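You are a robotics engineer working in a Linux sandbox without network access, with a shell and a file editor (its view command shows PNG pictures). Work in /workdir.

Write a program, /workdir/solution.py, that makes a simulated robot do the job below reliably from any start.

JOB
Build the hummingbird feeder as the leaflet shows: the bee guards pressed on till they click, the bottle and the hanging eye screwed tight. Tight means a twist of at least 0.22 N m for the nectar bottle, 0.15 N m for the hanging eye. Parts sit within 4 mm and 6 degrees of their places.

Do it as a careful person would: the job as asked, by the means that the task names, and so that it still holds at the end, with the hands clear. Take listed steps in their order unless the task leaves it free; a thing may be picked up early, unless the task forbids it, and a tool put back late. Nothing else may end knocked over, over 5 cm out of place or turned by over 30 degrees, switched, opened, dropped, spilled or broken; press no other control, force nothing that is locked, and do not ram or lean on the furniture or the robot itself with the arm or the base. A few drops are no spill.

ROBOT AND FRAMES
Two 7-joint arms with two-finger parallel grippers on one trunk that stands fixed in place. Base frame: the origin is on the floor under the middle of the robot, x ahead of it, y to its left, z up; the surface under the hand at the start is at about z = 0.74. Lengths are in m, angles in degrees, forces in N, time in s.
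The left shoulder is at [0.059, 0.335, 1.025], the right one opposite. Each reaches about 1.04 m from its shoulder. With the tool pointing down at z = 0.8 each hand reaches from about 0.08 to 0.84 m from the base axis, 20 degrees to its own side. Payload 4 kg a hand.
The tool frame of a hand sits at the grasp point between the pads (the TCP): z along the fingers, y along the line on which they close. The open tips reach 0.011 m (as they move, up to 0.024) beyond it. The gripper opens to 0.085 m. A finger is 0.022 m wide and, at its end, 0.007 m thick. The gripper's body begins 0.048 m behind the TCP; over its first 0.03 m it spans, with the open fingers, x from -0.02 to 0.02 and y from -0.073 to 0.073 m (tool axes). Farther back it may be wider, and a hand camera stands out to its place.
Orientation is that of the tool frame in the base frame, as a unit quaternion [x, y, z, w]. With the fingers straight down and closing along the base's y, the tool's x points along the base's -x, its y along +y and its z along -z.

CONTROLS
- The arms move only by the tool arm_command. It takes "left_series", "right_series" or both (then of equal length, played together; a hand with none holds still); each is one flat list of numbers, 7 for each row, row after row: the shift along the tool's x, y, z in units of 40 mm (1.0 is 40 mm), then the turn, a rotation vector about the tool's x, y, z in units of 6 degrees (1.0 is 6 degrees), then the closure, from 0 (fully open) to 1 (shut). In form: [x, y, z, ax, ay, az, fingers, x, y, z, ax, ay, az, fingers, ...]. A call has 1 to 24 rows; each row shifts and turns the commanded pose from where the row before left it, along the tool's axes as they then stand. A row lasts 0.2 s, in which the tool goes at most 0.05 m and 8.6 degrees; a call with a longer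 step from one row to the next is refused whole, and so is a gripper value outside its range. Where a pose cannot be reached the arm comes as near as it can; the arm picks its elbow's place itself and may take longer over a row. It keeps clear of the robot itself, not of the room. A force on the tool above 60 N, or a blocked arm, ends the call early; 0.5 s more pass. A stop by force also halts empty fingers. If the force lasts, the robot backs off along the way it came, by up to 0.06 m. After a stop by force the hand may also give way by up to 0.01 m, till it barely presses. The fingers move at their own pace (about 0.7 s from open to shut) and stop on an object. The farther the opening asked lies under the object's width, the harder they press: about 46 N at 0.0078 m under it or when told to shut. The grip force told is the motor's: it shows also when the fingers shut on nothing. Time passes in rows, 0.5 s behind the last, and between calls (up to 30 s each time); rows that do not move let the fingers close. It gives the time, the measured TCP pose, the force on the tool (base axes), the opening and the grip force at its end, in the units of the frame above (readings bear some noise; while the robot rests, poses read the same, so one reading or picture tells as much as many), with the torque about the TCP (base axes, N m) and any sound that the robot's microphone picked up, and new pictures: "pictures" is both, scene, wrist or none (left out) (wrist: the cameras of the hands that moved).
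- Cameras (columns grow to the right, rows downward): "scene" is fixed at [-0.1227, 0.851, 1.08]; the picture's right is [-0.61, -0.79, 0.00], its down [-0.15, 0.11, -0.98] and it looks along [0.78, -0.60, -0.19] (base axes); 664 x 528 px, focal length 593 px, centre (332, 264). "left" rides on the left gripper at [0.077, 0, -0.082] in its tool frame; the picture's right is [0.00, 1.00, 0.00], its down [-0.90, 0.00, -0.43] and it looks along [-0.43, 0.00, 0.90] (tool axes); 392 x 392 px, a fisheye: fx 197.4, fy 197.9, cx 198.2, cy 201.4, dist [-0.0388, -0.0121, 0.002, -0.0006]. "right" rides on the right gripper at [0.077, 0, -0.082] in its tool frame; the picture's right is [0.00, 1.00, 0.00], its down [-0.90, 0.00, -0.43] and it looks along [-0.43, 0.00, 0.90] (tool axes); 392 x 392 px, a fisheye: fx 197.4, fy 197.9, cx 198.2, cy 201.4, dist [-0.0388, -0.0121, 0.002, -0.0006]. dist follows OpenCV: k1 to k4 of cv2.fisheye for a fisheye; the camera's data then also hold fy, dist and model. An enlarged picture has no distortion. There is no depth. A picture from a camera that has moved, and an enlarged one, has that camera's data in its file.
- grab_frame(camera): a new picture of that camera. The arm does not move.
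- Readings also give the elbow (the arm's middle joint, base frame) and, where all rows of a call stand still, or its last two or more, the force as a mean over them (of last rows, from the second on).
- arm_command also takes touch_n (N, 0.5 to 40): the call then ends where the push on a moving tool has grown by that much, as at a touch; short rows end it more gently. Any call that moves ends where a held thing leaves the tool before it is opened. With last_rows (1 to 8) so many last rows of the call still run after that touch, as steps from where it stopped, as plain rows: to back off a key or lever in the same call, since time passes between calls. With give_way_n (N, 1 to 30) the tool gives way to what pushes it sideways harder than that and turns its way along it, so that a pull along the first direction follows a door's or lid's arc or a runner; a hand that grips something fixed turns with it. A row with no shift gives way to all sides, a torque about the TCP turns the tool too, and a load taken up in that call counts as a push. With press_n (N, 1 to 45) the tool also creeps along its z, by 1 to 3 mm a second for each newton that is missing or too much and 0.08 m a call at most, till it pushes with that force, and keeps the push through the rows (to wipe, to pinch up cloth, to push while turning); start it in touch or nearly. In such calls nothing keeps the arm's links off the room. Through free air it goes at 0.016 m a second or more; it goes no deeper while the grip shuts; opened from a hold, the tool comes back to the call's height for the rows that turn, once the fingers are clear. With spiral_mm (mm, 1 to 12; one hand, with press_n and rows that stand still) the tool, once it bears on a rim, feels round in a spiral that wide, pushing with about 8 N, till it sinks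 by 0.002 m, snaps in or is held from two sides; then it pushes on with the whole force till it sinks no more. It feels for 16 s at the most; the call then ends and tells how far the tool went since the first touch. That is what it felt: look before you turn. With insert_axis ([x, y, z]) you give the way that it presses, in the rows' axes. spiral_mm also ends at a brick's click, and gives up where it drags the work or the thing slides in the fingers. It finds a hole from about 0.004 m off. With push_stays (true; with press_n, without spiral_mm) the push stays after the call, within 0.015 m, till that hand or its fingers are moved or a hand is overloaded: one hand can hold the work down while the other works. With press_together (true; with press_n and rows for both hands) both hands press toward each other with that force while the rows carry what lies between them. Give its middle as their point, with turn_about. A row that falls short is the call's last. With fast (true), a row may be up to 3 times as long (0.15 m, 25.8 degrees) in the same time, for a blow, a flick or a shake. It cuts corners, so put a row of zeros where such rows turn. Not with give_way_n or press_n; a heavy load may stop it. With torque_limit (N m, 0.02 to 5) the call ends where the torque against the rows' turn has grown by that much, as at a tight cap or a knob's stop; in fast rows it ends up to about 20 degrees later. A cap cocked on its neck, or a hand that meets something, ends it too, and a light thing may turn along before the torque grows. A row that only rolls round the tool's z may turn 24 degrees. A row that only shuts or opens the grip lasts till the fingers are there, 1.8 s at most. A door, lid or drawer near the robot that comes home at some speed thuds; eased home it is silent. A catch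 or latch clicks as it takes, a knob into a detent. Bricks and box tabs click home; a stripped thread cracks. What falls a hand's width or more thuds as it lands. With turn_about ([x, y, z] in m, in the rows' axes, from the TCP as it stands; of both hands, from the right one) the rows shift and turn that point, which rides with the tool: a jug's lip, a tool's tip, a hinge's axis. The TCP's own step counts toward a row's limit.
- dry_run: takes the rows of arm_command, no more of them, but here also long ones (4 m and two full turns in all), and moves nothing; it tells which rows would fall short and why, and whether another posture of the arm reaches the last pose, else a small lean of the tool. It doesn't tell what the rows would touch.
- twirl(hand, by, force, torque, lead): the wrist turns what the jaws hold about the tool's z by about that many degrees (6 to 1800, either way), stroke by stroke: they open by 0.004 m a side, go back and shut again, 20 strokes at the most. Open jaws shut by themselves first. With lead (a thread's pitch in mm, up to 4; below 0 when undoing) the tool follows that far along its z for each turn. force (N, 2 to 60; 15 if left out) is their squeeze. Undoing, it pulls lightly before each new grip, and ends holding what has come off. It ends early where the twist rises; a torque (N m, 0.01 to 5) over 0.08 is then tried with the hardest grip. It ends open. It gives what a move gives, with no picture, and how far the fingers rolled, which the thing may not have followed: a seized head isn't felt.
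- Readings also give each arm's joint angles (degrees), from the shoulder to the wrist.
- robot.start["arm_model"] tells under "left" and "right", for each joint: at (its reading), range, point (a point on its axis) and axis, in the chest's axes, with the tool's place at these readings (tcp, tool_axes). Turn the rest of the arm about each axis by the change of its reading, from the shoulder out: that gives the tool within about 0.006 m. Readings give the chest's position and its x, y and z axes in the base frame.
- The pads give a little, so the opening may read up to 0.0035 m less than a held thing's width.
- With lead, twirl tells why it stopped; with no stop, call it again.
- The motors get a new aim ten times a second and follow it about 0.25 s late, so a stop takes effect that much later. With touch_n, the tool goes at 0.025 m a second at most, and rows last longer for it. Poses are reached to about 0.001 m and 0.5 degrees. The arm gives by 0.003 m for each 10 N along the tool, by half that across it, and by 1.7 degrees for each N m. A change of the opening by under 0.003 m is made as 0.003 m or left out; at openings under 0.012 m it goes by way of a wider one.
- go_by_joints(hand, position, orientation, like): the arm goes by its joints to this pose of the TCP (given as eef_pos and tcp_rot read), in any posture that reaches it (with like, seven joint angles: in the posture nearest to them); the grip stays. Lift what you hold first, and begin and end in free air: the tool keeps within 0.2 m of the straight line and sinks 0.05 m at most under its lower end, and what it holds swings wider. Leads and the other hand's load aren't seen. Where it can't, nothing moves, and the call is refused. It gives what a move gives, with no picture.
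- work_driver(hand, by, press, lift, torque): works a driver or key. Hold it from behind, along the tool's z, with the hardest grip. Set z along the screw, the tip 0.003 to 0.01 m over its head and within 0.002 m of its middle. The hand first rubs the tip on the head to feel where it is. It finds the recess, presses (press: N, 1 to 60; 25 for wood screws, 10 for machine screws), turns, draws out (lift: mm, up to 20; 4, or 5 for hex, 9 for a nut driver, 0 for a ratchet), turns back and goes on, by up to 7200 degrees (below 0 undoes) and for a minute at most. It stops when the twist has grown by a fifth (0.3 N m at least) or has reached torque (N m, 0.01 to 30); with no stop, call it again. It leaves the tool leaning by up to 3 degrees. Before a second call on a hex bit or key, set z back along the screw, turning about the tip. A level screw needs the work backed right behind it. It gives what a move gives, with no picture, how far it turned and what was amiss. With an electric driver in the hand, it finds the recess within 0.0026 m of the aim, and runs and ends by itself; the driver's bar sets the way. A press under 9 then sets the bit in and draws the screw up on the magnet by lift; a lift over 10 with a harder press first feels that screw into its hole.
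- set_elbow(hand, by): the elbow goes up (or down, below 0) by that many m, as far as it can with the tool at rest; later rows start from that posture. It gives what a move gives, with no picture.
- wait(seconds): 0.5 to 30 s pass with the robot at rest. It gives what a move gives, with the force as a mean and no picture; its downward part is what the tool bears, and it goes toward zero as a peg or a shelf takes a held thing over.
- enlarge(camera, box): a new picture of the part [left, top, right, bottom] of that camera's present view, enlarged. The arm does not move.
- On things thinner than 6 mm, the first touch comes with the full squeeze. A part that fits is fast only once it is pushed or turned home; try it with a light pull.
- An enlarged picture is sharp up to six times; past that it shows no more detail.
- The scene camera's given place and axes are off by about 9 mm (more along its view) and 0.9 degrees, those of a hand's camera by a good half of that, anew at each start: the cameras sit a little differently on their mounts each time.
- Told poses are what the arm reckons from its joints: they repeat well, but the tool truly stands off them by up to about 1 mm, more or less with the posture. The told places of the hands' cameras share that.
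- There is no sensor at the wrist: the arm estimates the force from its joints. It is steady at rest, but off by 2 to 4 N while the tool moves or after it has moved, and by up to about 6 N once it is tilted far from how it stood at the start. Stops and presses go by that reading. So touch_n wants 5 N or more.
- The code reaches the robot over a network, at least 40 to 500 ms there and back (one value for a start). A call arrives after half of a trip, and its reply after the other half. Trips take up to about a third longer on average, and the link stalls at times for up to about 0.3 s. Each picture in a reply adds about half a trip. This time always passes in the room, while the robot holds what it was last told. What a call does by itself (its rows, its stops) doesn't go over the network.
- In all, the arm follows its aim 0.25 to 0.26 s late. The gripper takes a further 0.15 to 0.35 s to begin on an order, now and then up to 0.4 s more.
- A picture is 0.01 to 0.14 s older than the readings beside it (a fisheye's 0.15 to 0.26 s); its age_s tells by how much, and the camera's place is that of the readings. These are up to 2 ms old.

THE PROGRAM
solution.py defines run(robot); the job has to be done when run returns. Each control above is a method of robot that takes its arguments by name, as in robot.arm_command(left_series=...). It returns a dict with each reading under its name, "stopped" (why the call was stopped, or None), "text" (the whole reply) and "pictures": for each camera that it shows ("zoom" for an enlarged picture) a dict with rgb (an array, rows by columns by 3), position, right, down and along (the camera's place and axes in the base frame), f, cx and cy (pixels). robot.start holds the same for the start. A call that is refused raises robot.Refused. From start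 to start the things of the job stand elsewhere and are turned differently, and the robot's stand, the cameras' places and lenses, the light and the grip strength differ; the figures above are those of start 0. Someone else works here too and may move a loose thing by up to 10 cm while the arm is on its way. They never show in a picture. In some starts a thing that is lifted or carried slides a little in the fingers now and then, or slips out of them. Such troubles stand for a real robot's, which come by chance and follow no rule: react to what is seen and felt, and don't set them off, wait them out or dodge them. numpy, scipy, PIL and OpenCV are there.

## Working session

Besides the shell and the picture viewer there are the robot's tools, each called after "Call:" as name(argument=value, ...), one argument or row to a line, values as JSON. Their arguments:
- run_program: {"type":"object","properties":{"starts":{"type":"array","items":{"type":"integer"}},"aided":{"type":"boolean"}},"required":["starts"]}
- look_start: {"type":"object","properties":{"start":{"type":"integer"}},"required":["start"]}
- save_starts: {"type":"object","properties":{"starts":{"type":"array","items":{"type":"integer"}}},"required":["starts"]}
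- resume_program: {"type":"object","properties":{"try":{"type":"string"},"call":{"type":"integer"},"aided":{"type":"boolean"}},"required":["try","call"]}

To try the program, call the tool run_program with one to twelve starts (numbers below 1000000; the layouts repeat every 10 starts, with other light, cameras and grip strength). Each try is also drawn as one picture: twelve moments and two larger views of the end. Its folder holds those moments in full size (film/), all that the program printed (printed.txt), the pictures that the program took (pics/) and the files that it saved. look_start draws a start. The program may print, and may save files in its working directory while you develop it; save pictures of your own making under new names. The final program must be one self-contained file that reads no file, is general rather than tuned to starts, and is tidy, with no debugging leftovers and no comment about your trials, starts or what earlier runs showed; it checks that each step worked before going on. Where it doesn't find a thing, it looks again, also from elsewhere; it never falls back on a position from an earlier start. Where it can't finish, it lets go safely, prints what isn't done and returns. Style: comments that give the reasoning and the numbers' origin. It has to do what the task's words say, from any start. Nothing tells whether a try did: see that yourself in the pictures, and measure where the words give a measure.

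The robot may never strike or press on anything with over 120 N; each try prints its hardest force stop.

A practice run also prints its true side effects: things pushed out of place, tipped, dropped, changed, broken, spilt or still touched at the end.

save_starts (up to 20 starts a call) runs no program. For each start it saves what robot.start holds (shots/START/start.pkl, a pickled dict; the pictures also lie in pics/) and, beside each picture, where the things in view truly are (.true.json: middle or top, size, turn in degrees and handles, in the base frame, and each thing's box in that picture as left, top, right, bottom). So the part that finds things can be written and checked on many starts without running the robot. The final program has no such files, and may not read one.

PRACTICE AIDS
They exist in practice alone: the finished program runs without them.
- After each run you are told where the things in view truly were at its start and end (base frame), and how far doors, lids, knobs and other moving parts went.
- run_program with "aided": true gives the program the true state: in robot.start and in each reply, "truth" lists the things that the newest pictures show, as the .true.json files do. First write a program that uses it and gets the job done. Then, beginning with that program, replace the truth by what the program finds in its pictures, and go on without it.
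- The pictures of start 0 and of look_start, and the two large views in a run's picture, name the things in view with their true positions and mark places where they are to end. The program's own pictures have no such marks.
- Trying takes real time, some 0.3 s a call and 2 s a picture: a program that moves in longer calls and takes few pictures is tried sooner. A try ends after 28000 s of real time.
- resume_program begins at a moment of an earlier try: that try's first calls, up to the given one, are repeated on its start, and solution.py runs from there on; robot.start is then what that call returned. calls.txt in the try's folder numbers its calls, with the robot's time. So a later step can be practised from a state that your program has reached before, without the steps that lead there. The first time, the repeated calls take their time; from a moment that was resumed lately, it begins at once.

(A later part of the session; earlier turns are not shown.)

```bash
cd /workdir; export OMP_NUM_THREADS=1 OPENBLAS_NUM_THREADS=1; grep -n "=== fit_eye" runs/012_start52/log.txt; awk '/=== fit_eye/{f=1} f' runs/012_start52/log.txt | cut -c1-210 | sed -n '18,200p' | grep -v -E "park|tighten>roll" | head -90; python3 dev/rf.py 012 3 420 52:645 52:659 50:617 53:812 54:700 55:640
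```

```text
542:=== fit_eye after call 531 at 840 s
556:=== fit_eye after call 546 at 869 s
#550 [882] step>fit_eye>screw_on>put_on>fetch>take>travel>go>glide l n=23 p=638.4,-255.1,827.6 yaw=-64 tilt=44.9 F=1.7,-2.4,0.8 T=0.04,0.27,0.07 w=47.2 gf=0 q=37,61,-3,66,-54,20,72  
   fit@552 confirm EYE s=0.78 n=324 c=641.0,-263.4,747.4 lean=105 yaw=121.7 moved=1.6,-7.0,0.0 TRUE d=1.0,1.6,-0.6 z=0.748 tilt=105 dyaw=-35
   plan l hanging eye at 641,-263,747 style=(45, 0, 0) side=-58 cost=5.87 -> table 585,23,753
#553 [885] step>fit_eye>screw_on>put_on>fetch>take>close>travel>go>glide l n=2 p=640.4,-261.3,826.7 yaw=-58 tilt=45.1 F=1.3,-1.4,0.4 T=-0.04,0.27,-0.26 w=47.2 gf=0 q=41,60,1,67,-55,16,66  
#554 [889] step>fit_eye>screw_on>put_on>fetch>take>close>feel l n=13 p=639.5,-261.4,765.3 yaw=-58 tilt=45.2 F=2.0,-2.5,1.9 T=0.03,0.49,-0.19 w=47.2 gf=0 q=37,66,-9,66,-55,8,73  
#555 [890] step>fit_eye>screw_on>put_on>fetch>take>close>grip l n=1 p=639.3,-261.4,765.5 yaw=-59 tilt=45.1 F=2.0,-2.3,2.9 T=0.12,0.50,-0.17 w=30.0 gf=18 q=37,67,-9,66,-55,8,73  
#557 [894] step>fit_eye>screw_on>put_on>fetch>set_down>travel>go>glide l n=11 p=593.2,6.8,779.4 yaw=-60 tilt=45.2 F=1.8,0.2,0.9 T=-0.13,0.30,-0.32 w=30.0 gf=18 q=-14,65,-50,106,-38,-11,98  
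#558 [896] step>fit_eye>screw_on>put_on>fetch>set_down>feel l n=5 p=594.0,7.3,765.9 yaw=-60 tilt=45.1 F=2.1,-1.3,2.5 T=0.28,0.53,-0.30 w=30.0 gf=18 q=-14,68,-50,105,-36,-12,98 TOUCH 
#559 [897] step>fit_eye>screw_on>put_on>fetch>set_down>let_go>relax l n=1 p=593.9,7.1,765.9 yaw=-61 tilt=45.1 F=2.2,-1.5,2.3 T=0.28,0.53,-0.30 w=30.0 gf=18 q=-14,68,-50,105,-36,-12,98  
#560 [899] step>fit_eye>screw_on>put_on>fetch>set_down>let_go>grip l n=1 p=593.9,7.0,765.9 yaw=-61 tilt=45.1 F=2.2,-1.6,2.3 T=0.28,0.55,-0.32 w=48.0 gf=0 q=-14,68,-50,105,-36,-12,98  
#561 [900] step>fit_eye>screw_on>put_on>fetch>set_down>let_go>glide l n=2 p=577.6,35.4,799.2 yaw=-60 tilt=45.1 F=1.6,-1.7,1.0 T=-0.07,0.28,-0.12 w=47.6 gf=0 q=-18,62,-51,110,-36,-10,96  
   plan r hanging eye at 595,5,747 style=(57, 0, 1) side=120 cost=2.06 -> table 595,-25,740
#565 [912] step>fit_eye>screw_on>put_on>fetch>take>travel>go>glide r n=23 p=603.6,-10.6,822.1 yaw=120 tilt=57.0 F=-4.7,3.1,-0.5 T=-0.52,-0.22,-0.23 w=48.4 gf=0 q=-8,87,-68,43,14,82,99  
   fit@567 confirm EYE s=0.75 n=315 c=594.4,5.2,747.4 lean=105 yaw=120.4 moved=0.5,-0.7,0.0 TRUE d=-1.6,1.2,-0.6 z=0.748 tilt=105 dyaw=-36
   plan r hanging eye at 594,5,747 style=(57, 0, 1) side=120 cost=1.41 -> table 595,-25,740
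#568 [917] step>fit_eye>screw_on>put_on>fetch>take>close>feel r n=12 p=603.7,-10.8,763.9 yaw=120 tilt=57.0 F=-4.3,2.1,-0.7 T=-0.16,-0.15,-0.22 w=48.0 gf=0 q=-7,92,-67,41,15,80,103  
#569 [919] step>fit_eye>screw_on>put_on>fetch>take>close>grip r n=1 p=603.8,-11.0,764.6 yaw=120 tilt=57.0 F=-4.1,2.4,-0.9 T=-0.11,-0.12,-0.15 w=29.6 gf=18 q=-8,92,-67,41,15,80,103  
#571 [924] step>fit_eye>screw_on>put_on>fetch>set_down>travel>go>glide r n=19 p=578.6,-12.5,790.2 yaw=140 tilt=-48.2 F=1.8,-1.1,-2.0 T=-0.23,-0.04,0.13 w=29.6 gf=19 q=44,63,-19,76,71,74,43  
#572 [926] step>fit_eye>screw_on>put_on>fetch>set_down>feel r n=5 p=579.6,-10.9,775.1 yaw=139 tilt=-47.8 F=-0.4,-0.4,-0.8 T=-0.16,-0.23,0.21 w=29.6 gf=18 q=44,64,-19,76,72,72,42 TOUCH 
#573 [928] step>fit_eye>screw_on>put_on>fetch>set_down>let_go>relax r n=1 p=579.6,-10.9,775.1 yaw=139 tilt=-47.8 F=-0.6,-0.4,-1.0 T=-0.16,-0.23,0.20 w=29.6 gf=18 q=44,64,-19,76,72,72,42  
#574 [929] step>fit_eye>screw_on>put_on>fetch>set_down>let_go>grip r n=1 p=580.1,-10.0,775.4 yaw=139 tilt=-47.8 F=2.3,0.4,-1.3 T=-0.24,-0.05,-0.06 w=47.6 gf=0 q=44,64,-19,76,72,72,42  
#575 [930] step>fit_eye>screw_on>put_on>fetch>set_down>let_go>glide r n=2 p=553.5,12.4,807.3 yaw=139 tilt=-47.8 F=2.8,-1.5,-2.8 T=-0.24,-0.09,0.06 w=47.6 gf=0 q=47,62,-20,75,69,76,43  
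   plan l hanging eye at 595,-25,761 style=(0, 0, 1) side=-130 cost=1.73 -> seat 715,254,911
#580 [944] step>fit_eye>screw_on>put_on>fetch>take>travel>go>glide l n=23 p=594.7,-25.8,841.7 yaw=-130 tilt=0.2 F=1.7,0.5,-0.2 T=-0.07,0.23,-0.12 w=24.0 gf=0 q=25,58,-23,54,20,71,86  
   fit@582 identify EYE s=0.25 n=310 c=609.3,-18.3,747.4 lean=105 yaw=-166.7 moved=7.7,-7.0,0.0 TRUE d=12.3,2.7,-15.6 z=0.763 tilt=0 dyaw=15
   fit@582 identify EYE s=0.61 n=224 c=597.4,-20.4,761.5 lean=0 yaw=-37.5 moved=0.0,0.9,0.0 TRUE d=0.4,0.6,-1.5 z=0.763 tilt=0 dyaw=1
   plan l hanging eye at 597,-20,761 style=(0, 0, 1) side=-127 cost=1.11 -> seat 715,254,911
#583 [948] step>fit_eye>screw_on>put_on>fetch>take>close>travel>go>glide l n=2 p=597.3,-20.0,843.0 yaw=-128 tilt=-0.1 F=0.6,-1.8,-0.9 T=0.32,-0.02,-0.11 w=23.6 gf=0 q=24,58,-22,55,20,71,84  
#584 [952] step>fit_eye>screw_on>put_on>fetch>take>close>feel l n=13 p=597.1,-19.9,780.9 yaw=-128 tilt=-0.1 F=1.0,0.9,-0.1 T=-0.05,0.16,0.02 w=24.0 gf=0 q=24,62,-21,58,21,64,83  
#585 [953] step>fit_eye>screw_on>put_on>fetch>take>close>grip l n=1 p=597.2,-20.0,781.0 yaw=-128 tilt=-0.1 F=1.0,0.9,0.0 T=-0.05,0.15,0.02 w=6.0 gf=39 q=24,62,-21,58,21,64,83  
#587 [958] step>fit_eye>screw_on>put_on>line_up>travel>go>glide l n=18 p=697.0,263.0,970.3 yaw=-27 tilt=-0.2 F=1.6,0.1,0.3 T=0.01,0.26,0.09 w=6.0 gf=38 q=5,51,-2,41,2,88,20  
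   fit@588 locate RING s=0.69 n=536 c=714.3,252.4,755.0 lean=0 yaw=-127.6 moved=-0.3,-0.7,0.0 TRUE d=0.3,0.4,0.0 z=0.755 tilt=0 dyaw=0
   fit@589 line_up EYE s=0.55 n=142 c=697.7,263.1,950.8 lean=0 yaw=60.2 moved=0.5,0.1,0.0 TRUE d=-0.3,1.1,-1.2 z=0.952 tilt=0 dyaw=-3
   fit@590 line_up STUD s=1.00 n=46 c=715.9,252.5,916.0 lean=0 yaw=-56.2 moved=1.3,-0.7,0.0 TRUE d=0.9,0.5,68.0 z=0.848 tilt=0 dyaw=7
#591 [962] step>fit_eye>screw_on>put_on>insert>glide l n=4 p=715.3,252.3,967.2 yaw=-23 tilt=-0.0 F=1.1,0.2,-0.4 T=0.08,0.20,-0.13 w=6.0 gf=39 q=6,55,-2,32,2,92,16  
#592 [963] step>fit_eye>screw_on>put_on>insert>glide l n=2 p=715.2,252.3,964.4 yaw=-23 tilt=-0.0 F=0.7,1.0,1.1 T=-0.07,0.15,-0.19 w=6.0 gf=39 q=6,55,-2,33,2,92,16  
#593 [965] step>fit_eye>screw_on>put_on>insert>glide l n=2 p=715.3,252.4,963.5 yaw=-23 tilt=-0.2 F=0.7,0.9,1.6 T=-0.07,0.16,-0.11 w=6.0 gf=39 q=6,55,-2,33,2,92,16  
#594 [967] step>fit_eye>screw_on>put_on>insert>feel l n=7 p=715.4,253.1,956.0 yaw=-23 tilt=-0.1 F=1.1,1.0,1.7 T=-0.09,0.18,-0.16 w=6.0 gf=39 q=6,55,-2,34,2,90,16 TOUCH 
#595 [968] step>fit_eye>screw_on>run_down>push l n=1 p=715.4,253.1,956.0 yaw=-23 tilt=-0.1 F=0.7,1.0,5.3 T=-0.09,0.28,-0.16 w=6.0 gf=39 q=6,55,-2,34,2,90,16  
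#596 [971] step>fit_eye>screw_on>run_down>roll l n=4 p=715.9,252.6,955.8 yaw=-107 tilt=-0.0 F=2.5,0.9,5.9 T=-0.09,0.31,0.08 w=6.0 gf=39 q=-2,59,-36,34,30,92,90  
#597 [972] step>fit_eye>screw_on>run_down>regrip>push l n=1 p=715.4,252.5,955.7 yaw=-107 tilt=-0.0 F=2.7,0.3,1.6 T=-0.06,0.38,0.05 w=6.0 gf=38 q=-2,58,-36,34,30,92,90  
#598 [974] step>fit_eye>screw_on>run_down>regrip>grip l n=1 p=715.4,252.5,955.6 yaw=-107 tilt=-0.0 F=1.8,0.6,1.5 T=-0.03,0.37,0.04 w=42.0 gf=0 q=-2,59,-36,34,30,93,90  
#599 [977] step>fit_eye>screw_on>run_down>regrip>roll l n=8 p=715.7,252.1,955.3 yaw=73 tilt=-0.1 F=1.2,0.3,1.5 T=-0.04,0.13,-0.06 w=42.0 gf=0 q=16,56,35,36,-28,92,-70  
#600 [979] step>fit_eye>screw_on>run_down>regrip>grip l n=1 p=715.6,252.4,955.2 yaw=73 tilt=-0.1 F=1.1,0.4,1.7 T=-0.07,0.19,-0.04 w=6.0 gf=38 q=16,56,35,36,-28,92,-69  
#601 [980] step>fit_eye>screw_on>run_down>regrip>push l n=1 p=715.6,252.4,955.2 yaw=73 tilt=-0.0 F=1.0,0.5,5.7 T=-0.07,0.28,-0.02 w=6.0 gf=39 q=16,56,35,36,-28,92,-69  
#602 [984] step>fit_eye>screw_on>run_down>roll l n=8 p=715.3,251.6,954.6 yaw=-96 tilt=0.2 F=0.7,0.3,5.1 T=-0.09,0.19,-0.03 w=6.0 gf=39 q=-3,59,-40,34,33,93,78  
#603 [985] step>fit_eye>screw_on>run_down>regrip>push l n=1 p=715.2,251.8,954.6 yaw=-96 tilt=0.2 F=1.6,-0.3,3.5 T=-0.12,0.16,-0.04 w=6.0 gf=38 q=-3,59,-40,34,33,93,78  
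#604 [987] step>fit_eye>screw_on>run_down>regrip>grip l n=1 p=714.8,252.9,953.5 yaw=-96 tilt=0.2 F=1.3,0.7,1.8 T=0.02,0.01,-0.06 w=42.0 gf=0 q=-3,59,-40,35,33,93,78  
#605 [991] step>fit_eye>screw_on>run_down>regrip>roll l n=8 p=715.2,252.7,954.5 yaw=84 tilt=-0.2 F=1.9,0.6,1.4 T=-0.14,0.39,0.05 w=42.0 gf=0 q=16,57,36,36,-30,93,-80  
#606 [993] step>fit_eye>screw_on>run_down>regrip>grip l n=1 p=715.4,252.6,954.3 yaw=84 tilt=-0.2 F=2.0,0.3,1.8 T=-0.15,0.31,0.09 w=6.0 gf=39 q=16,57,36,36,-30,93,-79  
#607 [994] step>fit_eye>screw_on>run_down>regrip>push l n=1 p=715.4,252.6,954.3 yaw=84 tilt=-0.2 F=1.1,0.4,5.9 T=-0.13,0.39,0.10 w=6.0 gf=39 q=16,57,36,36,-30,93,-79  
#608 [998] step>fit_eye>screw_on>run_down>roll l n=8 p=715.1,251.8,953.6 yaw=-96 tilt=0.1 F=0.8,-1.2,5.7 T=0.25,0.37,-0.04 w=6.0 gf=38 q=-3,59,-38,34,32,92,78  
#609 [999] step>fit_eye>screw_on>run_down>regrip>push l n=1 p=715.0,251.9,953.7 yaw=-96 tilt=0.1 F=1.6,-1.8,3.1 T=0.25,0.31,-0.04 w=6.0 gf=39 q=-3,59,-38,35,32,92,78  
#610 [1001] step>fit_eye>screw_on>run_down>regrip>grip l n=1 p=715.1,252.1,952.7 yaw=-96 tilt=0.1 F=1.2,0.4,0.8 T=0.16,0.28,-0.04 w=42.0 gf=0 q=-3,59,-38,35,32,92,78  
#611 [1005] step>fit_eye>screw_on>run_down>regrip>roll l n=8 p=715.6,252.3,952.6 yaw=84 tilt=0.0 F=3.0,0.4,1.5 T=-0.02,0.49,-0.13 w=42.0 gf=0 q=18,58,43,36,-35,94,-79  
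#612 [1007] step>fit_eye>screw_on>run_down>regrip>grip l n=1 p=715.6,252.5,952.9 yaw=84 tilt=0.0 F=2.3,0.1,1.3 T=0.00,0.49,-0.13 w=6.0 gf=39 q=18,58,43,36,-35,94,-78  
#613 [1008] step>fit_eye>screw_on>run_down>regrip>push l n=1 p=715.5,252.5,952.9 yaw=84 tilt=0.0 F=2.3,0.2,5.3 T=-0.01,0.58,-0.13 w=6.0 gf=39 q=18,58,43,37,-35,94,-78  
#614 [1012] step>fit_eye>screw_on>run_down>roll l n=8 p=715.3,251.8,952.4 yaw=-94 tilt=0.2 F=1.4,0.6,5.3 T=-0.10,0.44,-0.22 w=6.0 gf=39 q=-3,59,-37,35,31,92,77  
#615 [1013] step>fit_eye>screw_on>run_down>regrip>push l n=1 p=715.2,251.8,952.4 yaw=-94 tilt=0.2 F=2.2,0.3,3.5 T=-0.12,0.43,-0.21 w=6.0 gf=39 q=-3,59,-37,35,31,92,77  
#616 [1014] step>fit_eye>screw_on>run_down>regrip>grip l n=1 p=715.0,253.0,951.1 yaw=-94 tilt=0.2 F=1.6,1.2,0.9 T=-0.10,0.31,-0.17 w=42.0 gf=0 q=-3,59,-37,35,31,92,77  
#617 [1018] step>fit_eye>screw_on>run_down>regrip>roll l n=8 p=715.2,252.7,950.7 yaw=86 tilt=0.1 F=2.0,0.0,1.5 T=0.03,0.42,-0.10 w=42.0 gf=0 q=18,58,44,37,-36,93,-80  
#618 [1020] step>fit_eye>screw_on>run_down>regrip>grip l n=1 p=715.3,252.5,951.1 yaw=86 tilt=0.1 F=2.3,0.1,1.5 T=0.01,0.43,-0.10 w=6.0 gf=39 q=18,58,43,37,-35,93,-80  
#619 [1021] step>fit_eye>screw_on>run_down>regrip>push l n=1 p=715.3,252.6,951.1 yaw=86 tilt=0.1 F=1.9,0.3,5.3 T=0.01,0.51,-0.10 w=6.0 gf=39 q=18,58,43,37,-35,93,-80  
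#620 [1025] step>fit_eye>screw_on>run_down>roll l n=8 p=715.2,252.3,950.9 yaw=-94 tilt=0.2 F=0.8,0.0,6.3 T=-0.13,0.37,-0.05 w=6.0 gf=39 q=-3,59,-38,35,32,92,76  
#621 [1026] step>fit_eye>screw_on>run_down>regrip>push l n=1 p=715.2,252.4,950.9 yaw=-94 tilt=0.2 F=0.5,0.1,4.4 T=-0.10,0.31,-0.08 w=6.0 gf=39 q=-3,59,-38,35,32,92,76  
#622 [1028] step>fit_eye>screw_on>run_down>regrip>grip l n=1 p=715.3,252.2,949.2 yaw=-94 tilt=0.2 F=1.4,1.2,1.4 T=-0.28,0.40,-0.13 w=42.0 gf=0 q=-3,59,-38,35,32,92,76  
#623 [1032] step>fit_eye>screw_on>run_down>regrip>roll l n=8 p=715.2,252.2,949.4 yaw=86 tilt=-0.2 F=1.4,0.8,1.0 T=-0.11,0.23,-0.09 w=42.0 gf=0 q=18,57,41,38,-34,92,-81  
#624 [1033] step>fit_eye>screw_on>run_down>regrip>grip l n=1 p=715.6,252.7,950.6 yaw=86 tilt=-0.2 F=2.7,0.0,2.5 T=0.03,0.31,-0.07 w=6.0 gf=39 q=18,57,41,37,-34,93,-81  
#625 [1035] step>fit_eye>screw_on>run_down>regrip>push l n=1 p=715.7,252.7,950.6 yaw=86 tilt=-0.2 F=1.8,0.1,5.6 T=0.04,0.38,-0.06 w=6.0 gf=38 q=18,57,41,37,-34,93,-81  
#626 [1039] step>fit_eye>screw_on>run_down>roll l n=8 p=715.5,252.3,950.1 yaw=-94 tilt=0.2 F=1.1,1.0,9.0 T=-0.15,0.59,-0.17 w=6.0 gf=39 q=-4,60,-41,35,35,92,75  
#627 [1040] step>fit_eye>screw_on>run_down>regrip>push l n=1 p=715.5,252.3,950.1 yaw=-94 tilt=0.2 F=1.6,1.7,5.6 T=-0.14,0.57,-0.18 w=6.0 gf=39 q=-4,60,-41,35,35,92,75  
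#628 [1042] step>fit_eye>screw_on>run_down>regrip>grip l n=1 p=715.3,252.2,947.9 yaw=-95 tilt=0.2 F=1.8,0.8,1.3 T=-0.04,0.39,-0.13 w=42.0 gf=0 q=-4,60,-41,35,35,92,76  
#629 [1045] step>fit_eye>screw_on>run_down>regrip>roll l n=8 p=714.9,253.0,947.7 yaw=86 tilt=-0.0 F=2.1,0.5,0.7 T=-0.03,0.24,-0.21 w=42.0 gf=0 q=17,57,39,37,-32,92,-81  
#630 [1048] step>fit_eye>screw_on>run_down>regrip>grip l n=1 p=715.4,252.4,950.2 yaw=86 tilt=0.0 F=2.5,-0.6,2.2 T=0.03,0.35,-0.15 w=6.0 gf=39 q=17,57,39,37,-32,92,-80  
#631 [1049] step>fit_eye>screw_on>run_down>regrip>push l n=1 p=715.5,252.4,950.2 yaw=86 tilt=0.0 F=1.2,-0.2,5.7 T=0.05,0.42,-0.16 w=6.0 gf=39 q=17,57,39,37,-32,92,-80  
#632 [1053] step>fit_eye>screw_on>run_down>roll l n=8 p=715.8,252.7,949.6 yaw=-95 tilt=0.1 F=1.5,-0.4,6.2 T=-0.05,0.41,-0.10 w=6.0 gf=39 q=-4,60,-46,35,38,93,75  
#633 [1054] step>fit_eye>screw_on>run_down>regrip>push l n=1 p=715.8,252.7,949.6 yaw=-95 tilt=0.1 F=3.1,-0.2,3.2 T=-0.10,0.51,-0.07 w=6.0 gf=39 q=-4,60,-46,35,38,93,75  
#634 [1055] step>fit_eye>screw_on>run_down>regrip>grip l n=1 p=714.8,252.4,947.3 yaw=-95 tilt=0.1 F=1.3,1.1,0.4 T=-0.20,0.13,-0.09 w=42.0 gf=0 q=-5,60,-46,36,38,93,75  
#635 [1059] step>fit_eye>screw_on>run_down>regrip>roll l n=8 p=715.3,252.6,947.2 yaw=85 tilt=-0.2 F=0.8,0.8,1.0 T=-0.08,0.03,0.01 w=42.0 gf=0 q=19,58,46,38,-38,93,-78  
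#636 [1061] step>fit_eye>screw_on>run_down>regrip>grip l n=1 p=715.4,252.7,949.8 yaw=85 tilt=0.0 F=1.5,-0.1,3.4 T=0.08,0.15,-0.02 w=6.0 gf=39 q=19,58,46,37,-38,94,-78  
#637 [1062] step>fit_eye>screw_on>run_down>regrip>push l n=1 p=715.5,252.7,949.8 yaw=85 tilt=0.0 F=0.7,-0.1,6.6 T=0.09,0.24,-0.02 w=6.0 gf=38 q=19,58,46,37,-38,94,-78  
#638 [1066] step>fit_eye>screw_on>run_down>roll l n=8 p=715.3,252.3,948.8 yaw=-93 tilt=0.1 F=1.5,0.2,6.8 T=0.05,0.41,-0.06 w=6.0 gf=39 q=-4,60,-45,35,38,93,74  
#639 [1067] step>fit_eye>screw_on>run_down>regrip>push l n=1 p=715.3,252.3,948.9 yaw=-93 tilt=0.1 F=1.7,0.1,4.4 T=0.08,0.34,-0.03 w=6.0 gf=39 q=-4,60,-45,35,38,93,74  
#640 [1069] step>fit_eye>screw_on>run_down>regrip>grip l n=1 p=715.2,252.4,945.6 yaw=-93 tilt=0.2 F=1.0,-0.1,0.6 T=0.07,0.01,0.00 w=42.0 gf=0 q=-4,60,-45,36,38,93,73  
#641 [1073] step>fit_eye>screw_on>run_down>regrip>roll l n=8 p=715.6,253.2,946.1 yaw=87 tilt=0.1 F=1.2,0.0,-0.4 T=0.06,0.16,-0.12 w=42.0 gf=0 q=19,58,46,38,-38,93,-80  
#642 [1075] step>fit_eye>screw_on>run_down>regrip>grip l n=1 p=715.6,252.4,949.1 yaw=87 tilt=0.1 F=1.0,0.1,3.4 T=-0.04,0.15,-0.05 w=6.0 gf=39 q=19,58,46,37,-38,93,-80  
#643 [1076] step>fit_eye>screw_on>run_down>regrip>push l n=1 p=715.6,252.4,949.1 yaw=87 tilt=0.1 F=0.2,0.7,7.5 T=-0.04,0.24,-0.05 w=6.0 gf=40 q=19,58,46,37,-38,93,-80  
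#644 [1078] step>fit_eye>screw_on>run_down>roll l n=3 p=715.6,252.4,948.9 yaw=37 tilt=0.3 F=-0.1,0.5,7.4 T=0.03,0.30,0.07 w=6.0 gf=39 q=8,55,6,36,-5,89,-42  
   fit@645 locate RING s=0.76 n=516 c=713.9,252.6,755.0 lean=0 yaw=-129.9 moved=-0.4,0.3,0.0 TRUE d=-0.1,0.6,0.0 z=0.755 tilt=0 dyaw=0
#646 [1080] step>fit_eye>screw_on>run_down>roll l n=6 p=715.8,252.4,948.8 yaw=7 tilt=0.2 F=-1.9,0.2,8.6 T=-0.01,0.13,-0.06 w=6.0 gf=39 q=7,55,1,36,-1,88,-13  Traceback (most recent call last):
  File "/workdir/dev/rf.py", line 60, in <module>
    ims.append(picture(f'/workdir/runs/{sys.argv[1]}_start{s}',int(n))['rgb']);continue
               ~~~~~~~^^^^^^^^^^^^^^^^^^^^^^^^^^^^^^^^^^^^^^^^^^^^^^^^
  File "/workdir/dev/rf.py", line 20, in picture
    f=index(d)[n]
      ~~~~~~~~^^^
KeyError: 640
```

```bash
cd /workdir; export OMP_NUM_THREADS=1 OPENBLAS_NUM_THREADS=1; for s in 50 52 53 54 55 56; do echo $s $(awk '/=== fit_eye/{f=1} f' runs/012_start$s/log.txt | awk '/run_down/{g=1} g' | grep -o "fit@[0-9]*" | tr '\n' ' '); done; python3 dev/rf.py 012 3 420 52:645 52:659 50:617 53:812
```

```text
50 fit@617 fit@619 fit@621 fit@628 fit@630 fit@632 fit@634 fit@636 fit@642
52 fit@645 fit@647 fit@649 fit@651 fit@653 fit@659
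53 fit@800 fit@802 fit@804 fit@806 fit@812
54 fit@700 fit@702 fit@709 fit@711
55 fit@681 fit@683 fit@685 fit@687
56 fit@626 fit@628 fit@630 fit@632 fit@638
```

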